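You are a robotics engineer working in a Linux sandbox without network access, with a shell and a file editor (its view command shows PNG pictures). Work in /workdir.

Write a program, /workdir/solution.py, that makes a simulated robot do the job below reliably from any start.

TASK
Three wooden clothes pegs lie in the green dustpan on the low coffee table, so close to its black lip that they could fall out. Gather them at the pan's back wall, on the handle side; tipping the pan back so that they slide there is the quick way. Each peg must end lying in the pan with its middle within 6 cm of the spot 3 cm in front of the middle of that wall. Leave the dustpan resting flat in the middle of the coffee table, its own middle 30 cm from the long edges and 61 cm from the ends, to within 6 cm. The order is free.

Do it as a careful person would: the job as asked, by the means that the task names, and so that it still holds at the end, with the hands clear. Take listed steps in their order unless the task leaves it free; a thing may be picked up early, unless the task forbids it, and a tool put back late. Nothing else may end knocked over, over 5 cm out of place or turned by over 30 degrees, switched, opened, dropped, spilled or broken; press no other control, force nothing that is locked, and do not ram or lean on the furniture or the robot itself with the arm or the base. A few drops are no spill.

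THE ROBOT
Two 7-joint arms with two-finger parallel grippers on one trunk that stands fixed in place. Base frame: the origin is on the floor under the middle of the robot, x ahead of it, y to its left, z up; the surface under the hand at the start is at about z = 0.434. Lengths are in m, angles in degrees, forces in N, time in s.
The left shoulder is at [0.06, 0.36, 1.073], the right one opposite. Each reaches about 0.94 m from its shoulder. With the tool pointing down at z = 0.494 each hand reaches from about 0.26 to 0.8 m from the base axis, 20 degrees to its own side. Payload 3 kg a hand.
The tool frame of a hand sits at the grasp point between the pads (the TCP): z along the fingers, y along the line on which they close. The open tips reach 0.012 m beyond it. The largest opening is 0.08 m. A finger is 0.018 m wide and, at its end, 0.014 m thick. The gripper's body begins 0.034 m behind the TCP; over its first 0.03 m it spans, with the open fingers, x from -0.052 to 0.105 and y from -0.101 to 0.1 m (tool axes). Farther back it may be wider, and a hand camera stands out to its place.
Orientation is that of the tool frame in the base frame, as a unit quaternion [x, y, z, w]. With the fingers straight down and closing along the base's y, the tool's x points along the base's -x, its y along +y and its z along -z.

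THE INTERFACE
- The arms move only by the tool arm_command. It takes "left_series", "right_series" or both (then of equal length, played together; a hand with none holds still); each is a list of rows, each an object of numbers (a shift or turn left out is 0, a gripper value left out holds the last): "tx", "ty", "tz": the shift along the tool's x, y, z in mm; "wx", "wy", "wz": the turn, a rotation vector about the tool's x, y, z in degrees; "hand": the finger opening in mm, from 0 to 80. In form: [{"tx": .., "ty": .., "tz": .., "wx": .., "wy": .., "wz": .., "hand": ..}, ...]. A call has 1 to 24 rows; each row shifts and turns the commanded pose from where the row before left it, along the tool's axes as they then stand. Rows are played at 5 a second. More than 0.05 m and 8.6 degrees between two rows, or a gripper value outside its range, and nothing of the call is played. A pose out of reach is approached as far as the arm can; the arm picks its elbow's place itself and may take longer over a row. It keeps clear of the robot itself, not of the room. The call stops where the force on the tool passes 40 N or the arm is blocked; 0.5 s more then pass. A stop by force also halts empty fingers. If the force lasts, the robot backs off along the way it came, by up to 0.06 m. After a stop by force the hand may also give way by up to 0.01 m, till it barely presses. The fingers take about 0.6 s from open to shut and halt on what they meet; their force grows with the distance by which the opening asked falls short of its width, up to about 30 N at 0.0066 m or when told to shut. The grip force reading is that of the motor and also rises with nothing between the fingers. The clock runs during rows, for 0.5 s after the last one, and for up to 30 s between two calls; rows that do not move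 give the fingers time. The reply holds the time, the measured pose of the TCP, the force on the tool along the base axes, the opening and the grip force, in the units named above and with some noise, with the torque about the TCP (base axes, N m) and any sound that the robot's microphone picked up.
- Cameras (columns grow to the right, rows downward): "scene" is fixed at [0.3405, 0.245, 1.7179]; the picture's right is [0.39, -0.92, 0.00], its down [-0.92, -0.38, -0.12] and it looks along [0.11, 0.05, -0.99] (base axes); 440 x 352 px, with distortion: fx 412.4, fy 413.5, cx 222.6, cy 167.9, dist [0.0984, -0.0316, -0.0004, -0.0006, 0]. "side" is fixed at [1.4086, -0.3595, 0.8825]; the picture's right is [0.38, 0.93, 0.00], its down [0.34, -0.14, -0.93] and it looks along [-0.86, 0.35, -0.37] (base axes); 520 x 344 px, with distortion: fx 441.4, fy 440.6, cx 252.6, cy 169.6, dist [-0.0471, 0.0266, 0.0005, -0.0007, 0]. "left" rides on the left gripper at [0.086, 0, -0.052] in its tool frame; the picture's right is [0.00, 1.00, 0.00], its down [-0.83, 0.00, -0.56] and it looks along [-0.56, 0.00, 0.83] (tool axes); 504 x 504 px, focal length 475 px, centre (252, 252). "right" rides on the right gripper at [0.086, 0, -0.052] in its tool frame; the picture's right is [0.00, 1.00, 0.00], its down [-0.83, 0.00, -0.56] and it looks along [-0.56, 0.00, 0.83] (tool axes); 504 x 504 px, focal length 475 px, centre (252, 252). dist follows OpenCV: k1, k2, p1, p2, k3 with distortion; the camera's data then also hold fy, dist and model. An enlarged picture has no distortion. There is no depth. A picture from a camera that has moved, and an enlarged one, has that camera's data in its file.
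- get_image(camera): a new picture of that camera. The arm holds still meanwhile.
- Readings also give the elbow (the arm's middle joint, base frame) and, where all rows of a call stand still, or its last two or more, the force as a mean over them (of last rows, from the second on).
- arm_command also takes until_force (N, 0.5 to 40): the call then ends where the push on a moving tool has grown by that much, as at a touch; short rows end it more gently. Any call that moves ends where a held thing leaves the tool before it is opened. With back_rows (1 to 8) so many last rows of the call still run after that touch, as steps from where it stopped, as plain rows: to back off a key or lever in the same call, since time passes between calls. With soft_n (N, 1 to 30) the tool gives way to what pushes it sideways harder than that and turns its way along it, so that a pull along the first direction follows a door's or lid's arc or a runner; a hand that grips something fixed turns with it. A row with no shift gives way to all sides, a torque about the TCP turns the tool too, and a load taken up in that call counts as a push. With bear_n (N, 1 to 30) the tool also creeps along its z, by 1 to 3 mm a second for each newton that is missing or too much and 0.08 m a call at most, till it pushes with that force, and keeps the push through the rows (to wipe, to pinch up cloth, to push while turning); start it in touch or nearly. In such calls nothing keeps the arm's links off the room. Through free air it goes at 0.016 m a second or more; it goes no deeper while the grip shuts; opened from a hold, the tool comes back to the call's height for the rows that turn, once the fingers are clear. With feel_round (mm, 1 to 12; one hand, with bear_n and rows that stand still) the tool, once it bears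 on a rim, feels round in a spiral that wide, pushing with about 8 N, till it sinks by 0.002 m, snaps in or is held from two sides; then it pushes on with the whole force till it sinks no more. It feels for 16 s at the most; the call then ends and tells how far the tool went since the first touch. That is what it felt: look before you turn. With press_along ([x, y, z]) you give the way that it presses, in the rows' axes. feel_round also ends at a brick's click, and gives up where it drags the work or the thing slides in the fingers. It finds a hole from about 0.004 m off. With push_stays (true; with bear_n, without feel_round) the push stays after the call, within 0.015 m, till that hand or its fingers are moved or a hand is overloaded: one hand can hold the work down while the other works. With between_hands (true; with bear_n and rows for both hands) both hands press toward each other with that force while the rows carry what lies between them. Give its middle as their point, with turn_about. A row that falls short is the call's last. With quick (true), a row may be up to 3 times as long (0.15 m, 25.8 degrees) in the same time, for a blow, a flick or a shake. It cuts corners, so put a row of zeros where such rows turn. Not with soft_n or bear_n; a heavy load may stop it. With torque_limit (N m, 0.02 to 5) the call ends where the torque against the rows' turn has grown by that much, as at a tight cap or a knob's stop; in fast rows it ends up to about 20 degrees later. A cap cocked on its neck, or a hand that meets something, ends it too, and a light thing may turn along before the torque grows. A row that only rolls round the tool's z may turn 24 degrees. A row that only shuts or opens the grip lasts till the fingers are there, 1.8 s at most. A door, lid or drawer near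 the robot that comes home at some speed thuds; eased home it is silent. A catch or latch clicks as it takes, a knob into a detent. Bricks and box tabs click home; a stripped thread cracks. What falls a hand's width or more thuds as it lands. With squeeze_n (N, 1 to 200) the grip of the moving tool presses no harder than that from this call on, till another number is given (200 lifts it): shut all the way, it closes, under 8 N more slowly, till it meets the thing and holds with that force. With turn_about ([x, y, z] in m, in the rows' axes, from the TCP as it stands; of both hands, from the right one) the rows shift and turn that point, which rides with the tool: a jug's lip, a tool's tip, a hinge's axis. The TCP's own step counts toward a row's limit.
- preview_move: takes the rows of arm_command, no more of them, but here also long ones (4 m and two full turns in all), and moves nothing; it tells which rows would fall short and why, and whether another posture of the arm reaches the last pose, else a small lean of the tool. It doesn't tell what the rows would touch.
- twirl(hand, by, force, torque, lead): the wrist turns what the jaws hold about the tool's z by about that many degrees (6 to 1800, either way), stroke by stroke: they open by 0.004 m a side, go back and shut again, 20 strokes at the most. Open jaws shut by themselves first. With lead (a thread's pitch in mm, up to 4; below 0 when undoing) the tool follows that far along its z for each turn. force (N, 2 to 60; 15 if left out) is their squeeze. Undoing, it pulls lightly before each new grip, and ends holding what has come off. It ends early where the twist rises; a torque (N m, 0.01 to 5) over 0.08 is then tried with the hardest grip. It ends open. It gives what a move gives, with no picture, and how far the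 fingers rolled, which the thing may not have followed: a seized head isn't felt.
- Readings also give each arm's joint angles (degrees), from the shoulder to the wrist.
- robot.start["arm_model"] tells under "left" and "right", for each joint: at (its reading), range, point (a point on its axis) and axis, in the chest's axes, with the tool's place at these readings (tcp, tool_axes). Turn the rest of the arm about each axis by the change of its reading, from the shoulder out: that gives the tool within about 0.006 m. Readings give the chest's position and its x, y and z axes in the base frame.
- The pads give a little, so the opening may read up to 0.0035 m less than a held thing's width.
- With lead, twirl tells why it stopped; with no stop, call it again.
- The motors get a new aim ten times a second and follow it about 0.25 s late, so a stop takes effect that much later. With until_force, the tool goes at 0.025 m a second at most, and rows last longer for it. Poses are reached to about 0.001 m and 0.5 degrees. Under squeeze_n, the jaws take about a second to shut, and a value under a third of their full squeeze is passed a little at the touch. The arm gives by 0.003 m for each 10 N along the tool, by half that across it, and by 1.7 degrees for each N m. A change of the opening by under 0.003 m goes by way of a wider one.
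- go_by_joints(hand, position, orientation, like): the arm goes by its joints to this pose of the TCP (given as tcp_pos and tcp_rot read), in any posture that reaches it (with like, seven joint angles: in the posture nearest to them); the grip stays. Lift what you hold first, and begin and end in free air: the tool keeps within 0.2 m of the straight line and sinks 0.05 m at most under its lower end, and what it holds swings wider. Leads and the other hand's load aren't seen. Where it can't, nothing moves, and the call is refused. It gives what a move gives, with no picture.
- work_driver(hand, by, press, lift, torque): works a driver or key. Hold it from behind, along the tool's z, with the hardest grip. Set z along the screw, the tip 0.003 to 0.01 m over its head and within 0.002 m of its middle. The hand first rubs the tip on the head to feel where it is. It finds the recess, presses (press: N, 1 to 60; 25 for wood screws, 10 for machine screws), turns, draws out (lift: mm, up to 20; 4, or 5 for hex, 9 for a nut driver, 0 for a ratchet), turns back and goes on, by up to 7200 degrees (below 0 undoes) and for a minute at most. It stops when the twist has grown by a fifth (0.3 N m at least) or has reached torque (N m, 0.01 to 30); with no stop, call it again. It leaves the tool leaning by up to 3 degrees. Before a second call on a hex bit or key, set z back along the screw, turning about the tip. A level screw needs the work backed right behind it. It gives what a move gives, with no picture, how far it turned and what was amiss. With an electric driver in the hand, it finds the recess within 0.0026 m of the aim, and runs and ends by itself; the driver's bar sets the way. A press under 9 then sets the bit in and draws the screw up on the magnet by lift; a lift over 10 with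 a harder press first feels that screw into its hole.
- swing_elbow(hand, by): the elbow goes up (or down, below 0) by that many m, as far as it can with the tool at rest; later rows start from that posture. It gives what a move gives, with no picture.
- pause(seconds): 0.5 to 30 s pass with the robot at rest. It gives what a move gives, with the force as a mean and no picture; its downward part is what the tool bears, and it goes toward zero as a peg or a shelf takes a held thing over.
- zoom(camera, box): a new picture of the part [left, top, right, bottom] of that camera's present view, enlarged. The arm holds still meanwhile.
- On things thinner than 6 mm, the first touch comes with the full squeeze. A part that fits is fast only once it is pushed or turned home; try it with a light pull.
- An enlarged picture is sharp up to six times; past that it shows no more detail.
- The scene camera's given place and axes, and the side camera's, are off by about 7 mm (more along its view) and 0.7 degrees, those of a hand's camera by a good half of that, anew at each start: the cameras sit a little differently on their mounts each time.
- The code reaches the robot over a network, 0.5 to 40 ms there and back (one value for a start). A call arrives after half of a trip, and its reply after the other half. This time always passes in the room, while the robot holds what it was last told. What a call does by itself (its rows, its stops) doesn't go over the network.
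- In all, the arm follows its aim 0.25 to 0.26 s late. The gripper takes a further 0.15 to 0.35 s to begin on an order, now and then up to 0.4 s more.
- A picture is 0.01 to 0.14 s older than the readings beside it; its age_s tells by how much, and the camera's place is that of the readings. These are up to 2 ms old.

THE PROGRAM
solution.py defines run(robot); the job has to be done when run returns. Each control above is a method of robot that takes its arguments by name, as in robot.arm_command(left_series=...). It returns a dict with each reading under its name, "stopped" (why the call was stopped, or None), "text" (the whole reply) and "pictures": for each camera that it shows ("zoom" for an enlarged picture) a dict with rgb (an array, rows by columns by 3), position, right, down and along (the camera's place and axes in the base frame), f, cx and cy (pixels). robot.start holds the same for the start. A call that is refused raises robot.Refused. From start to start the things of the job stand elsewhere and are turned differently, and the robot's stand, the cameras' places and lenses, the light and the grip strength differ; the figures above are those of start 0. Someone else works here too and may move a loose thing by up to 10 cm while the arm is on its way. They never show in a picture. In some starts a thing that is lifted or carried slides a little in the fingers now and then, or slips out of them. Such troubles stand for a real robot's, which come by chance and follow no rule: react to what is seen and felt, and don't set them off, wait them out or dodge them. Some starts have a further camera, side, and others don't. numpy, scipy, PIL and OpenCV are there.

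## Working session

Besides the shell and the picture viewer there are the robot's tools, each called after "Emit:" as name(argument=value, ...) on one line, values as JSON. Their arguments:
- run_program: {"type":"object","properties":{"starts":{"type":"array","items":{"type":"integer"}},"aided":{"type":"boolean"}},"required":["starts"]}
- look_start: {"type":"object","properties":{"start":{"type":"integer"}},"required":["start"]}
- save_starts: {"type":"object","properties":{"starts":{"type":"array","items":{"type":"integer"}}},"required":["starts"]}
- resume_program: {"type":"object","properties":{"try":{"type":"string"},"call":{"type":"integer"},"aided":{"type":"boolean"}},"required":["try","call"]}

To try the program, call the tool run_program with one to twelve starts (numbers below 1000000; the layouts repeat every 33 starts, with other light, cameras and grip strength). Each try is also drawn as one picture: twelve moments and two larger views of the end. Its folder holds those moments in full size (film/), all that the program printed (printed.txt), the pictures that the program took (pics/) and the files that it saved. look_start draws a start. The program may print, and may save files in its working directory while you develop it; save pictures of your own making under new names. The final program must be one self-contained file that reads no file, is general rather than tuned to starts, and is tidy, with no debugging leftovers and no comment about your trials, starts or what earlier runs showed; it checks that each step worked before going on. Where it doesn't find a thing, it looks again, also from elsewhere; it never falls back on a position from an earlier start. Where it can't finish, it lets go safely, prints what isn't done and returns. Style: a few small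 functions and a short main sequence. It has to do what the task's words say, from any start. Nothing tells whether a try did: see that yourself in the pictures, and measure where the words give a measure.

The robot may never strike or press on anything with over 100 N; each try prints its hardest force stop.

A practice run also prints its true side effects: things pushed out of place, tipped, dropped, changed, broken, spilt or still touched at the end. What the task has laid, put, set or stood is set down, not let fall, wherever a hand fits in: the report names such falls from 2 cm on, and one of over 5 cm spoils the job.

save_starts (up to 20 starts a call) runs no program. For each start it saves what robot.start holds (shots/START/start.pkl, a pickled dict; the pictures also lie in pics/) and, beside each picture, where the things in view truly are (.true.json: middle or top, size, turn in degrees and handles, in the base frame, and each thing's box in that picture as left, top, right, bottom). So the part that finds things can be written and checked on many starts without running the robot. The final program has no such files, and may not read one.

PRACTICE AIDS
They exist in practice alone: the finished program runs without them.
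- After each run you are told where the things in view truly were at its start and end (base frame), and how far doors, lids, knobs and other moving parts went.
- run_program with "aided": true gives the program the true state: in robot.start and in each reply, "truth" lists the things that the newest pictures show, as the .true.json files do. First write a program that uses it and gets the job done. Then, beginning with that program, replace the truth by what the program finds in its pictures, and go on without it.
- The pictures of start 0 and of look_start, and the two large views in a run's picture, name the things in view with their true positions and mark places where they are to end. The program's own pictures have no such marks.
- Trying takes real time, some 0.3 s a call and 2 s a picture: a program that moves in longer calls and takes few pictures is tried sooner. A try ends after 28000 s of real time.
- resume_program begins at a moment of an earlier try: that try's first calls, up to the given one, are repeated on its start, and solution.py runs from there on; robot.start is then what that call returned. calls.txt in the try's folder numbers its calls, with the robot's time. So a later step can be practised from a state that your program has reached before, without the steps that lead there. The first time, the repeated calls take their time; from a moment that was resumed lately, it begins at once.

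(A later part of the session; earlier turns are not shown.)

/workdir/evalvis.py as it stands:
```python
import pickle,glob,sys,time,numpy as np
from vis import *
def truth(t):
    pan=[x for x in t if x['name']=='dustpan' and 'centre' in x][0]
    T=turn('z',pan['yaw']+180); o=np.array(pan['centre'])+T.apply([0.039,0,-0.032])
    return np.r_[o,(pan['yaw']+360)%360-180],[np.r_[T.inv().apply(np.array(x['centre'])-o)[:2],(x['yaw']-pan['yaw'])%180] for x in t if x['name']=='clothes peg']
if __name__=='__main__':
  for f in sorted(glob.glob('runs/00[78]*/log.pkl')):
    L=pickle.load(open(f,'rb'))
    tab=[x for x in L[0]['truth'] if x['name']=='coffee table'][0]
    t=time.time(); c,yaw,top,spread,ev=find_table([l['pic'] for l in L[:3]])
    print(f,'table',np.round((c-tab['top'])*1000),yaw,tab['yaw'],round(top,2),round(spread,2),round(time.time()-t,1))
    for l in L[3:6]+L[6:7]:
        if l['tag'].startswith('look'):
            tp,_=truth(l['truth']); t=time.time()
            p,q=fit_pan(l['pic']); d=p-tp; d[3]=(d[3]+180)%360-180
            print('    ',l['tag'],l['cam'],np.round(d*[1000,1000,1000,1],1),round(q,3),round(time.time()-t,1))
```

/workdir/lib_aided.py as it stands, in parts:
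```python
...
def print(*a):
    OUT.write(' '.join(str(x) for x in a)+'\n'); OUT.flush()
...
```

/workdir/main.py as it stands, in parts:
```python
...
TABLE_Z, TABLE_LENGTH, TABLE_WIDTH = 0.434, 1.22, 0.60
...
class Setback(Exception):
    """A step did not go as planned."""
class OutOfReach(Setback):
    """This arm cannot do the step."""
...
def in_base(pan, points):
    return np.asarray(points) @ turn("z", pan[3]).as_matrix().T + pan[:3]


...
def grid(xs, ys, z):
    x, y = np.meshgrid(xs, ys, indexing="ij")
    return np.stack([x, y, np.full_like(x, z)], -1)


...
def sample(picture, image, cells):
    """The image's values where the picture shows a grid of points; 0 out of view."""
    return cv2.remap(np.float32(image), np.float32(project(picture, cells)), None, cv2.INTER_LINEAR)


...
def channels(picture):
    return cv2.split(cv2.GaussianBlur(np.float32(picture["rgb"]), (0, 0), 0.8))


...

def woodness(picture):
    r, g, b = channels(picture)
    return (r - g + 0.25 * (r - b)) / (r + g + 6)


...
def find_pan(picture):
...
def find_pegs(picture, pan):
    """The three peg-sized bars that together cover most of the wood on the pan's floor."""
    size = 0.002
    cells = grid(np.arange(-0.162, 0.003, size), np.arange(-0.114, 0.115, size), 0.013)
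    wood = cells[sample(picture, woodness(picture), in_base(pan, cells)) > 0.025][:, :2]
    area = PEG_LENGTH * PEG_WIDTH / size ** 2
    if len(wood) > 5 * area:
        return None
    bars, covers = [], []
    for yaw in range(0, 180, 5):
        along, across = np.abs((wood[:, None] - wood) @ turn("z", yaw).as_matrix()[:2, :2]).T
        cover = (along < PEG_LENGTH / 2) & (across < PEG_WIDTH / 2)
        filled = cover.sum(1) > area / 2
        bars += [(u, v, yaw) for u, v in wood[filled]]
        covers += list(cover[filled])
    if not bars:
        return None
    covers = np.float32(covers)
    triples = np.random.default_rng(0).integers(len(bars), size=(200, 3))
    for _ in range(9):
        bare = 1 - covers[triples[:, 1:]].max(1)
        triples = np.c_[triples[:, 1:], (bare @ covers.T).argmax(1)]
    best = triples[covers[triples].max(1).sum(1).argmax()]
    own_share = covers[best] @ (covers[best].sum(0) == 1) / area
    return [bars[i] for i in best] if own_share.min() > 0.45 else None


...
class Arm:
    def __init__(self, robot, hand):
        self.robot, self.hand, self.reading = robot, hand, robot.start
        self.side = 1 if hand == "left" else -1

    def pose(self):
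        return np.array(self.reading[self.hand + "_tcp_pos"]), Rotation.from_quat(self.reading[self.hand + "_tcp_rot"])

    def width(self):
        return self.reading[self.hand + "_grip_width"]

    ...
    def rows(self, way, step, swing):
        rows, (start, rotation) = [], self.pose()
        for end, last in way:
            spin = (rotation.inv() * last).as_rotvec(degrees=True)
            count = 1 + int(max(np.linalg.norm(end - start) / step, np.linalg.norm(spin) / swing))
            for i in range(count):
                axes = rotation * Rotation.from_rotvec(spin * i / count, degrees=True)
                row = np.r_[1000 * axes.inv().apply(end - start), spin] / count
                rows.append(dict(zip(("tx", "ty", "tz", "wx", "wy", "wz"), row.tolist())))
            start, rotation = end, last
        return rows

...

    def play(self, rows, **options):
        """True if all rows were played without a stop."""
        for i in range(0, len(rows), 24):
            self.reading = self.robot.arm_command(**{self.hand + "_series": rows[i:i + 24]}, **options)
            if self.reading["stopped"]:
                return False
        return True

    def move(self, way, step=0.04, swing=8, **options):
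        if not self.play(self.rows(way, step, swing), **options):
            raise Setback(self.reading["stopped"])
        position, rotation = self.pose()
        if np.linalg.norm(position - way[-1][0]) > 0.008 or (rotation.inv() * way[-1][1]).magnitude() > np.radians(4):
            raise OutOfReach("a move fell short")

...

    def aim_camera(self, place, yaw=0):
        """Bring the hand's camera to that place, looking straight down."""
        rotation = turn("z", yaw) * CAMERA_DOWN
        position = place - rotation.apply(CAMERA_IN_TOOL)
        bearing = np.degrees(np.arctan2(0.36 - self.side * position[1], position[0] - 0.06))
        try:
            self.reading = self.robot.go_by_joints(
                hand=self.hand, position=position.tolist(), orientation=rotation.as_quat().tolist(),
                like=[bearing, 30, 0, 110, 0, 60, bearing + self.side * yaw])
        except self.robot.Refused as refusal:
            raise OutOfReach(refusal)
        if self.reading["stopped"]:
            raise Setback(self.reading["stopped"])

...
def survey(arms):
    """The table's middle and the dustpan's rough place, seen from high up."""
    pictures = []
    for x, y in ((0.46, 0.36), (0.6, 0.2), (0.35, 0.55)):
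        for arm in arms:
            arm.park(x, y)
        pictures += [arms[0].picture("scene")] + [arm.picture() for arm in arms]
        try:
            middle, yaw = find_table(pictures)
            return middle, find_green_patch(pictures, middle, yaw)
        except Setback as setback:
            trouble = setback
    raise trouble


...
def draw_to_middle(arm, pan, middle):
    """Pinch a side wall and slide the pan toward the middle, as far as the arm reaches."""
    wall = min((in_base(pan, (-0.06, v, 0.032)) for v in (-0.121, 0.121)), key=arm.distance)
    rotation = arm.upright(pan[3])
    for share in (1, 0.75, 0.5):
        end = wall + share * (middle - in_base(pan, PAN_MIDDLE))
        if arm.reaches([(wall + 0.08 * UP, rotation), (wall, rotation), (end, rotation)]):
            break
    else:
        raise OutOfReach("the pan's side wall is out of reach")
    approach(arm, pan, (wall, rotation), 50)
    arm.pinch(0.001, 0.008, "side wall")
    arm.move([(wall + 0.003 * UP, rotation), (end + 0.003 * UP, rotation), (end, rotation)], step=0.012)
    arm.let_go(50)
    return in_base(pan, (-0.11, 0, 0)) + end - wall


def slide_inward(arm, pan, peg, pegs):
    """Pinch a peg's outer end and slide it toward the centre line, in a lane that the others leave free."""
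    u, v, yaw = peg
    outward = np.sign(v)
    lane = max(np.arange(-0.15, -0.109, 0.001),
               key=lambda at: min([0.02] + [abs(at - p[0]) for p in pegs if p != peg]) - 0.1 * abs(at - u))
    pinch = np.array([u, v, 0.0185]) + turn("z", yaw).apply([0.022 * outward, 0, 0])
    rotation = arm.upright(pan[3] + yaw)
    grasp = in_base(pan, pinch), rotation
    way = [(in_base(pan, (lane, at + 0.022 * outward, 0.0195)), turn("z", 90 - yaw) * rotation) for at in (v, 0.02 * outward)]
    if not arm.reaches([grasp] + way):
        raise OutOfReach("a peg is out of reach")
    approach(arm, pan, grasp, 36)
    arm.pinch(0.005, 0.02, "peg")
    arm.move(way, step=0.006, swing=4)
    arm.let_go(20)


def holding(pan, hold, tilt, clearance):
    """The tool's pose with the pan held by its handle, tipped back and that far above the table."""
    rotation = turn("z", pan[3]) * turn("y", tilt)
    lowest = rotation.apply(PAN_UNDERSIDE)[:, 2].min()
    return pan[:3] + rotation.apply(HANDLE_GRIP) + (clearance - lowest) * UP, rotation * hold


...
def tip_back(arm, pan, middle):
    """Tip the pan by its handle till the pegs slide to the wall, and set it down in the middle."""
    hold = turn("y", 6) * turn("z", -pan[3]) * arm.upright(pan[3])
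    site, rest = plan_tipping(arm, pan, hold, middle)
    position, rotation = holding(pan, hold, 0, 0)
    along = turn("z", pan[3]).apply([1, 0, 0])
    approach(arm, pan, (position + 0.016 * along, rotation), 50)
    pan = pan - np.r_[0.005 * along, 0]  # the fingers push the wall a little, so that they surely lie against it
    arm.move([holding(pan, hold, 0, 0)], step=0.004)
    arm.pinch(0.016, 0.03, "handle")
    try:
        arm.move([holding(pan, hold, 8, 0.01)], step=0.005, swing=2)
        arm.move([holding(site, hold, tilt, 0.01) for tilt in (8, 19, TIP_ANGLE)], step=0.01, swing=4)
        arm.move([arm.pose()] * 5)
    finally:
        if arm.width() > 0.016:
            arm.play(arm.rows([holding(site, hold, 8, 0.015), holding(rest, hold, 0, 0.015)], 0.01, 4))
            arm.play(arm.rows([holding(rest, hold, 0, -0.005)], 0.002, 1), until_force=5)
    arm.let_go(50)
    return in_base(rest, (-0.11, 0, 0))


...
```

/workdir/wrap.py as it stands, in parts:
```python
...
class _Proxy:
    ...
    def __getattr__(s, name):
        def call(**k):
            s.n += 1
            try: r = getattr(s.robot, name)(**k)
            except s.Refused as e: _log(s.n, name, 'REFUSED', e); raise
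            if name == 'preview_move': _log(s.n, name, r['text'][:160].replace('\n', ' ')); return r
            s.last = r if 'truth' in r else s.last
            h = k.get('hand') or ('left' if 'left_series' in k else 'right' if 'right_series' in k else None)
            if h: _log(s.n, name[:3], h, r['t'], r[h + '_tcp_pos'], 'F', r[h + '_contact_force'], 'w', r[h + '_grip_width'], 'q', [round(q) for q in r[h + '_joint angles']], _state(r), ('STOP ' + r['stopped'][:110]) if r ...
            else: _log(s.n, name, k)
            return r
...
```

```bash
cd /workdir && python3 - <<'E'
s=open('main.py').read()
def rep(a,b):
    global s
    assert s.count(a)==1,a
    s=s.replace(a,b)
rep('''def woodness(picture):
    r, g, b = channels(picture)
    return (r - g + 0.25 * (r - b)) / (r + g + 6)
''','''def woodiness(picture):
    r, g, b = channels(picture)
    return r - g + 0.25 * (r - b) - 0.025 * (r + g + 6)
''')
rep('''    cells = grid(np.arange(-0.162, 0.003, size), np.arange(-0.114, 0.115, size), 0.013)
    wood = cells[sample(picture, woodness(picture), in_base(pan, cells)) > 0.025][:, :2]
''','''    cells = grid(np.arange(-0.204, 0.003, size), np.arange(-0.114, 0.115, size), 0.013)
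    least = np.where(cells[..., 0] < -0.163, 15, 0)  # the black lip is nearer to wood in hue than the floor is
    wood = cells[sample(picture, woodiness(picture), in_base(pan, cells)) > least][:, :2]
''')
rep('''        self.side = 1 if hand == "left" else -1
''','''        self.side = 1 if hand == "left" else -1
        self.aim = self.pose()  # the commanded pose, from which rows count
''')
rep("rows, (start, rotation) = [], self.pose()","rows, (start, rotation) = [], self.aim")
a=s.index("    def play(self"); b=s.index("    def aim_camera")
s=s[:a]+'''    def command(self, rows, **options):
        self.reading = self.robot.arm_command(**{self.hand + "_series": rows}, **options)

    def attempt(self, way, step=0.04, swing=8, **options):
        """Move through these poses. Gives the setback that ended the move early, if any."""
        rows = self.rows(way, step, swing)
        for i in range(0, len(rows), 24):
            self.command(rows[i:i + 24], **options)
            if self.reading["stopped"]:
                break
        self.aim = position, rotation = self.pose()
        if self.reading["stopped"]:
            return Setback(self.reading["stopped"])
        if np.linalg.norm(position - way[-1][0]) > 0.008 or (rotation.inv() * way[-1][1]).magnitude() > np.radians(4):
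            return OutOfReach("a move fell short")
        self.aim = way[-1]

    def move(self, way, **options):
        setback = self.attempt(way, **options)
        if setback:
            raise setback

    def grip(self, opening, squeeze=200):
        self.command([{"hand": opening}] * 4, squeeze_n=squeeze)

    def pinch(self, thing, least, most, squeeze=200):
        self.grip(0, squeeze)
        if not least < self.width() < most:
            raise Setback(f"the fingers missed the {thing}")

    def let_go(self, opening):
        """Open the fingers and draw them straight back, if they are down at the table."""
        position, rotation = self.aim
        if position[2] < TABLE_Z + 0.15:
            self.grip(opening)
            self.attempt([(position - rotation.apply([0, 0, 0.16]), rotation)], step=0.02)

'''+s[b:]
rep('''        if self.reading["stopped"]:
            raise Setback(self.reading["stopped"])

    def park''','''        if self.reading["stopped"]:
            self.aim = self.pose()
            raise Setback(self.reading["stopped"])
        self.aim = position, rotation

    def park''')
rep('''        position, rotation = self.pose()
        if np.linalg.norm(position + rotation''','''        position, rotation = self.aim
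        if np.linalg.norm(position + rotation''')
rep("(0.6, 0.2), (0.35, 0.55)","(0.6, 0.22), (0.36, 0.3)")
rep('arm.pinch(0.001, 0.008, "side wall")','arm.pinch("side wall", 0.001, 0.008)')
rep('arm.pinch(0.005, 0.02, "peg")','arm.pinch("peg", 0.005, 0.02, squeeze=5)')
rep('arm.pinch(0.016, 0.03, "handle")','arm.pinch("handle", 0.016, 0.03)')
rep("arm.move([arm.pose()] * 5)","arm.move([arm.aim] * 5)")
rep('''            arm.play(arm.rows([holding(site, hold, 8, 0.015), holding(rest, hold, 0, 0.015)], 0.01, 4))
            arm.play(arm.rows([holding(rest, hold, 0, -0.005)], 0.002, 1), until_force=5)
''','''            arm.attempt([holding(site, hold, 8, 0.015), holding(rest, hold, 0, 0.015)], step=0.004, swing=4, until_force=10)
            arm.attempt([holding(rest, hold, 0, -0.01)], step=0.002, swing=1, until_force=5)
''')
open('main.py','w').write(s)
w=open('wrap.py').read()
w=w.replace("s.last = r if 'truth' in r else s.last","s.last = r if 'truth' in r and 't' in r else s.last")
open('wrap.py','w').write(w)
E
cat main.py wrap.py > solution.py; cat > res.sh <<'E'
#!/bin/bash
# usage: res.sh 011
for d in $(ls -d runs/$1_* | sort -V); do echo "$d $(grep RESULT $d/trace.txt | cut -c8-) | lipmost $(grep -o '\[-1[0-9][0-9], ' $d/trace.txt | sort -u | tail -1)"; grep -E "RAISED|REFUSED" $d/trace.txt | cut -c1-200; grep -E "sound|hear" $d/trace.txt | cut -c1-30,180-400; done
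E
chmod +x res.sh; python3 - <<'E'
import pickle,glob,time,numpy as np
import main as m
from evalvis import truth
for f in sorted(glob.glob('runs/00[78]*/log.pkl')):
    L=pickle.load(open(f,'rb'))
    for l in L[3],L[5],L[6]:
        pan=m.find_pan(l['pic']); cells=m.grid(np.arange(-0.204,-0.163,0.002), np.arange(-0.114,0.115,0.002),0.013)
        w=m.sample(l['pic'],m.woodiness(l['pic']),m.in_base(pan,cells))
        pegs=m.find_pegs(l['pic'],pan)
        pw=m.sample(l['pic'],m.woodiness(l['pic']),m.in_base(pan,m.grid(np.arange(-0.149,-0.14,0.002), np.arange(-0.01,0.04,0.002),0.013)))
        print(f[5:17],np.percentile(w,[50,99,100]).round(1),np.percentile(pw,[10,50]).round(1),pegs is not None,end=' | ')
    print()
E
```

```text
007_start4/l [-2.1  0.1  0.9] [12.6 40.4] True | 007_start4/l [-1.5  0.2  1.3] [13.7 35.3] True | 007_start4/l [-3.  -0.4  0.2] [15.1 44.6] True | 
008_start0/l [-5.4 -2.  -0.9] [15.1 41.8] True | 008_start0/l [-1.7  0.5  1.4] [18.4 37.8] True | 008_start0/l [-2.4 -0.2  0.8] [18.3 46.1] True | 
008_start13/ [-1.2  3.2  4. ] [24.9 42.4] True | 008_start13/ [-4.2  1.   2.7] [12.  31.7] True | 008_start13/ [-3.3  0.9  1.9] [20.4 48.5] True | 
008_start2/l [-1.5  1.5  2.2] [18.5 48.3] True | 008_start2/l [-0.7  1.3  2.6] [16.9 38.7] True | 008_start2/l [-1.   1.4  2.1] [15.8 39.6] True | 
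008_start23/ [-9.2 -3.  -1.9] [ 3.9 32.9] True | 008_start23/ [-8.7 -2.4 -0.4] [ 6.9 27.8] True | 008_start23/ [-7.3 -1.2  0.1] [11.8 40.1] True | 
008_start24/ [-0.4  2.2  3. ] [16.8 49.6] True | 008_start24/ [-0.4  1.2  2.2] [21.7 42.2] True | 008_start24/ [-0.8  1.6  2.4] [24.3 55.2] True | 
008_start3/l [-0.2  2.5  3.3] [22.7 54.7] True | 008_start3/l [-0.2  1.5  2. ] [12.4 38.8] True | 008_start3/l [-0.5  2.2  3.3] [10.  47.9] True | 
008_start31/ [-5.  -1.9  0. ] [12.4 35.5] True | 008_start31/ [-3.3 -1.4 -0.5] [10.2 39.7] True | 008_start31/ [-5.4 -2.2 -1. ] [ 7.9 44.4] True | 
008_start5/l [-1.1  0.8  1.6] [17.1 40.9] True | 008_start5/l [-0.7  0.9  1.3] [18.7 38.7] True | 008_start5/l [-2.   0.4  2.2] [21.5 50.5] True | 
008_start7/l [-0.4  1.8  2.8] [16.9 49.6] True | 008_start7/l [-3.8 -1.3 -0.3] [ 8.  36.5] True | 008_start7/l [-4.7 -1.1 -0.2] [12.4 39.5] True | 
008_start9/l [-1.   2.4  3.3] [21.8 60.2] True | 008_start9/l [-2.4  0.2  1.1] [17.4 46. ] True | 008_start9/l [-3.2 -1.  -0.3] [ 8.  37.1] True | 
```

Emit:
run_program(starts=[33,34,35,36,37,40,43,46,56,57,61,64], aided=true)

```text
start 33: the program ran to its end; ended at 119 s after 67 calls; force stops 0; side effects: none; picture: runs/011_start33/film.png
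truly, at the start (base frame, m): clothes peg middle [0.496, -0.052, 0.443], turned 88.0 degrees; dustpan top [0.55, -0.002, 0.439], turned -180.0 degrees; clothes peg middle [0.483, 0.007, 0.443], turned 90.0 degrees; clothes peg middle [0.496, 0.048, 0.443], turned 92.0 degrees; dustpan middle [0.588, -0.002, 0.466], turned -180.0 degrees; coffee table top [0.498, 0.191, 0.434], turned 87.0 degrees
truly, at the end (base frame, m): clothes peg middle [0.528, 0.151, 0.442], turned 90.0 degrees; dustpan top [0.466, 0.177, 0.439], turned -180.0 degrees; clothes peg middle [0.517, 0.191, 0.442], turned 71.0 degrees; clothes peg middle [0.54, 0.195, 0.442], turned 90.0 degrees; dustpan middle [0.504, 0.177, 0.466], turned -180.0 degrees; coffee table top [0.498, 0.191, 0.434], turned 87.0 degrees
Done: the pegs lie at the back wall and the dustpan rests in the middle of the table.

start 34: the program ran to its end; ended at 121 s after 68 calls; force stops 0; side effects: none; picture: runs/011_start34/film.png
truly, at the start (base frame, m): clothes peg middle [0.475, -0.15, 0.443], turned 88.0 degrees; dustpan top [0.529, -0.1, 0.439], turned -180.0 degrees; clothes peg middle [0.462, -0.091, 0.443], turned 90.0 degrees; clothes peg middle [0.475, -0.05, 0.443], turned 92.0 degrees; dustpan middle [0.567, -0.1, 0.466], turned -180.0 degrees; coffee table top [0.448, 0.141, 0.434], turned 87.0 degrees
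truly, at the end (base frame, m): clothes peg middle [0.479, 0.121, 0.442], turned 90.0 degrees; dustpan top [0.418, 0.143, 0.439], turned -180.0 degrees; clothes peg middle [0.467, 0.153, 0.442], turned 78.0 degrees; clothes peg middle [0.492, 0.162, 0.442], turned 90.0 degrees; dustpan middle [0.456, 0.143, 0.466], turned -180.0 degrees; coffee table top [0.448, 0.141, 0.434], turned 87.0 degrees
Done: the pegs lie at the back wall and the dustpan rests in the middle of the table.

start 35: the program ran to its end; ended at 124 s after 68 calls; force stops 0; side effects: none; picture: runs/011_start35/film.png
truly, at the start (base frame, m): clothes peg middle [0.51, -0.198, 0.443], turned 133.0 degrees; dustpan top [0.513, -0.124, 0.439], turned -135.0 degrees; clothes peg middle [0.459, -0.165, 0.443], turned 135.0 degrees; clothes peg middle [0.439, -0.126, 0.443], turned 137.0 degrees; dustpan middle [0.539, -0.097, 0.466], turned -135.0 degrees; coffee table top [0.429, 0.134, 0.434], turned 132.0 degrees
truly, at the end (base frame, m): clothes peg middle [0.469, 0.137, 0.442], turned 143.0 degrees; dustpan top [0.401, 0.116, 0.439], turned -135.0 degrees; clothes peg middle [0.43, 0.157, 0.442], turned 114.0 degrees; clothes peg middle [0.441, 0.18, 0.442], turned 135.0 degrees; dustpan middle [0.427, 0.143, 0.466], turned -135.0 degrees; coffee table top [0.429, 0.134, 0.434], turned 132.0 degrees
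Done: the pegs lie at the back wall and the dustpan rests in the middle of the table.

start 36: the program ran to its end; ended at 119 s after 67 calls; force stops 0; side effects: none; picture: runs/011_start36/film.png
truly, at the start (base frame, m): clothes peg middle [0.407, -0.2, 0.443], turned 88.0 degrees; dustpan top [0.461, -0.15, 0.439], turned -180.0 degrees; clothes peg middle [0.394, -0.141, 0.443], turned 90.0 degrees; clothes peg middle [0.407, -0.1, 0.443], turned 92.0 degrees; dustpan middle [0.499, -0.15, 0.466], turned -180.0 degrees; coffee table top [0.448, 0.091, 0.434], turned 87.0 degrees
truly, at the end (base frame, m): clothes peg middle [0.483, 0.066, 0.442], turned 89.0 degrees; dustpan top [0.422, 0.09, 0.439], turned -180.0 degrees; clothes peg middle [0.472, 0.101, 0.442], turned 69.0 degrees; clothes peg middle [0.496, 0.11, 0.442], turned 90.0 degrees; dustpan middle [0.46, 0.09, 0.466], turned -180.0 degrees; coffee table top [0.448, 0.091, 0.434], turned 87.0 degrees
Done: the pegs lie at the back wall and the dustpan rests in the middle of the table.

start 37: the program ran to its end; ended at 126 s after 68 calls; force stops 0; side effects: none; picture: runs/011_start37/film.png
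truly, at the start (base frame, m): clothes peg middle [0.446, -0.152, 0.443], turned 88.0 degrees; dustpan top [0.5, -0.102, 0.439], turned -180.0 degrees; clothes peg middle [0.433, -0.093, 0.443], turned 90.0 degrees; clothes peg middle [0.446, -0.052, 0.443], turned 92.0 degrees; dustpan middle [0.538, -0.102, 0.466], turned -180.0 degrees; coffee table top [0.448, 0.191, 0.434], turned 87.0 degrees
truly, at the end (base frame, m): clothes peg middle [0.496, 0.143, 0.442], turned 90.0 degrees; dustpan top [0.422, 0.174, 0.439], turned -180.0 degrees; clothes peg middle [0.47, 0.17, 0.442], turned 78.0 degrees; clothes peg middle [0.487, 0.195, 0.442], turned 78.0 degrees; dustpan middle [0.46, 0.174, 0.466], turned -180.0 degrees; coffee table top [0.448, 0.191, 0.434], turned 87.0 degrees
Done: the pegs lie at the back wall and the dustpan rests in the middle of the table.

start 40: the program ran to its end; ended at 147 s after 81 calls; force stops 0; side effects: none; picture: runs/011_start40/film.png
truly, at the start (base frame, m): clothes peg middle [0.498, -0.139, 0.443], turned 133.0 degrees; dustpan top [0.501, -0.065, 0.439], turned -135.0 degrees; clothes peg middle [0.447, -0.106, 0.443], turned 135.0 degrees; clothes peg middle [0.427, -0.067, 0.443], turned 137.0 degrees; dustpan middle [0.527, -0.038, 0.466], turned -135.0 degrees; coffee table top [0.429, 0.204, 0.434], turned 132.0 degrees
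truly, at the end (base frame, m): clothes peg middle [0.433, 0.183, 0.443], turned 146.0 degrees; dustpan top [0.404, 0.185, 0.439], turned -135.0 degrees; clothes peg middle [0.401, 0.19, 0.443], turned 142.0 degrees; clothes peg middle [0.439, 0.252, 0.442], turned 135.0 degrees; dustpan middle [0.43, 0.212, 0.466], turned -135.0 degrees; coffee table top [0.429, 0.204, 0.434], turned 132.0 degrees
Done: the pegs lie at the back wall and the dustpan rests in the middle of the table.

start 43: the program ran to its end; ended at 147 s after 81 calls; force stops 0; side effects: none; picture: runs/011_start43/film.png
truly, at the start (base frame, m): clothes peg middle [0.495, -0.142, 0.443], turned 133.0 degrees; dustpan top [0.498, -0.068, 0.439], turned -135.0 degrees; clothes peg middle [0.444, -0.109, 0.443], turned 135.0 degrees; clothes peg middle [0.424, -0.07, 0.443], turned 137.0 degrees; dustpan middle [0.525, -0.041, 0.466], turned -135.0 degrees; coffee table top [0.429, 0.204, 0.434], turned 132.0 degrees
truly, at the end (base frame, m): clothes peg middle [0.474, 0.215, 0.442], turned 135.0 degrees; dustpan top [0.405, 0.179, 0.439], turned -135.0 degrees; clothes peg middle [0.438, 0.212, 0.442], turned 121.0 degrees; clothes peg middle [0.437, 0.237, 0.442], turned 121.0 degrees; dustpan middle [0.432, 0.206, 0.466], turned -135.0 degrees; coffee table top [0.429, 0.204, 0.434], turned 132.0 degrees
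Done: the pegs lie at the back wall and the dustpan rests in the middle of the table.

start 46: the program ran to its end; ended at 170 s after 98 calls; force stops 0; side effects: none; picture: runs/011_start46/film.png
truly, at the start (base frame, m): clothes peg middle [0.615, 0.15, 0.443], turned -92.0 degrees; dustpan top [0.561, 0.1, 0.439], turned 0.0 degrees; clothes peg middle [0.628, 0.091, 0.443], turned -90.0 degrees; clothes peg middle [0.615, 0.05, 0.443], turned -88.0 degrees; dustpan middle [0.523, 0.1, 0.466], turned 0.0 degrees; coffee table top [0.452, -0.141, 0.434], turned -93.0 degrees
truly, at the end (base frame, m): clothes peg middle [0.444, -0.101, 0.442], turned -120.0 degrees; dustpan top [0.485, -0.153, 0.439], turned -29.0 degrees; clothes peg middle [0.434, -0.14, 0.442], turned -133.0 degrees; clothes peg middle [0.412, -0.132, 0.442], turned -119.0 degrees; dustpan middle [0.452, -0.135, 0.466], turned -29.0 degrees; coffee table top [0.452, -0.141, 0.434], turned -93.0 degrees
Setback: a move fell short
Setback: it found no way there; nothing moved
Done: the pegs lie at the back wall and the dustpan rests in the middle of the table.

start 56: the program ran to its end; ended at 124 s after 70 calls; force stops 0; side effects: none; picture: runs/011_start56/film.png
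truly, at the start (base frame, m): clothes peg middle [0.587, 0.15, 0.443], turned -92.0 degrees; dustpan top [0.533, 0.1, 0.439], turned 0.0 degrees; clothes peg middle [0.6, 0.091, 0.443], turned -90.0 degrees; clothes peg middle [0.587, 0.05, 0.443], turned -88.0 degrees; dustpan middle [0.495, 0.1, 0.466], turned 0.0 degrees; coffee table top [0.452, -0.141, 0.434], turned -93.0 degrees
truly, at the end (base frame, m): clothes peg middle [0.43, -0.092, 0.442], turned -120.0 degrees; dustpan top [0.477, -0.158, 0.439], turned -30.0 degrees; clothes peg middle [0.438, -0.131, 0.442], turned -136.0 degrees; clothes peg middle [0.416, -0.135, 0.442], turned -136.0 degrees; dustpan middle [0.444, -0.139, 0.466], turned -30.0 degrees; coffee table top [0.452, -0.141, 0.434], turned -93.0 degrees
Done: the pegs lie at the back wall and the dustpan rests in the middle of the table.

start 57: the program ran to its end; ended at 128 s after 68 calls; force stops 0; side effects: none; picture: runs/011_start57/film.png
truly, at the start (base frame, m): clothes peg middle [0.446, -0.35, 0.443], turned 88.0 degrees; dustpan top [0.5, -0.3, 0.439], turned 180.0 degrees; clothes peg middle [0.433, -0.291, 0.443], turned 90.0 degrees; clothes peg middle [0.446, -0.25, 0.443], turned 92.0 degrees; dustpan middle [0.538, -0.3, 0.466], turned 180.0 degrees; coffee table top [0.448, 0.091, 0.434], turned 87.0 degrees
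truly, at the end (base frame, m): clothes peg middle [0.489, 0.065, 0.442], turned 89.0 degrees; dustpan top [0.428, 0.088, 0.439], turned 180.0 degrees; clothes peg middle [0.478, 0.102, 0.442], turned 69.0 degrees; clothes peg middle [0.501, 0.105, 0.442], turned 90.0 degrees; dustpan middle [0.465, 0.088, 0.466], turned 180.0 degrees; coffee table top [0.448, 0.091, 0.434], turned 87.0 degrees
Done: the pegs lie at the back wall and the dustpan rests in the middle of the table.

start 61: the program ran to its end; ended at 126 s after 70 calls; force stops 0; side effects: none; picture: runs/011_start61/film.png
truly, at the start (base frame, m): clothes peg middle [0.592, 0.15, 0.443], turned -92.0 degrees; dustpan top [0.538, 0.1, 0.439], turned 0.0 degrees; clothes peg middle [0.605, 0.091, 0.443], turned -90.0 degrees; clothes peg middle [0.592, 0.05, 0.443], turned -88.0 degrees; dustpan middle [0.5, 0.1, 0.466], turned 0.0 degrees; coffee table top [0.452, -0.141, 0.434], turned -93.0 degrees
truly, at the end (base frame, m): clothes peg middle [0.434, -0.097, 0.442], turned -120.0 degrees; dustpan top [0.475, -0.149, 0.439], turned -30.0 degrees; clothes peg middle [0.43, -0.131, 0.442], turned -129.0 degrees; clothes peg middle [0.4, -0.132, 0.442], turned -120.0 degrees; dustpan middle [0.443, -0.13, 0.466], turned -30.0 degrees; coffee table top [0.452, -0.141, 0.434], turned -93.0 degrees
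Done: the pegs lie at the back wall and the dustpan rests in the middle of the table.

start 64: the program ran to its end; ended at 122 s after 68 calls; force stops 0; side effects: none; picture: runs/011_start64/film.png
truly, at the start (base frame, m): clothes peg middle [0.5, -0.1, 0.443], turned 88.0 degrees; dustpan top [0.554, -0.05, 0.439], turned -180.0 degrees; clothes peg middle [0.487, -0.041, 0.443], turned 90.0 degrees; clothes peg middle [0.5, 0.0, 0.443], turned 92.0 degrees; dustpan middle [0.592, -0.05, 0.466], turned -180.0 degrees; coffee table top [0.448, 0.191, 0.434], turned 87.0 degrees
truly, at the end (base frame, m): clothes peg middle [0.482, 0.169, 0.442], turned 89.0 degrees; dustpan top [0.421, 0.195, 0.439], turned 180.0 degrees; clothes peg middle [0.471, 0.205, 0.442], turned 72.0 degrees; clothes peg middle [0.495, 0.213, 0.442], turned 89.0 degrees; dustpan middle [0.459, 0.194, 0.466], turned 180.0 degrees; coffee table top [0.448, 0.191, 0.434], turned 87.0 degrees
Done: the pegs lie at the back wall and the dustpan rests in the middle of the table.
```

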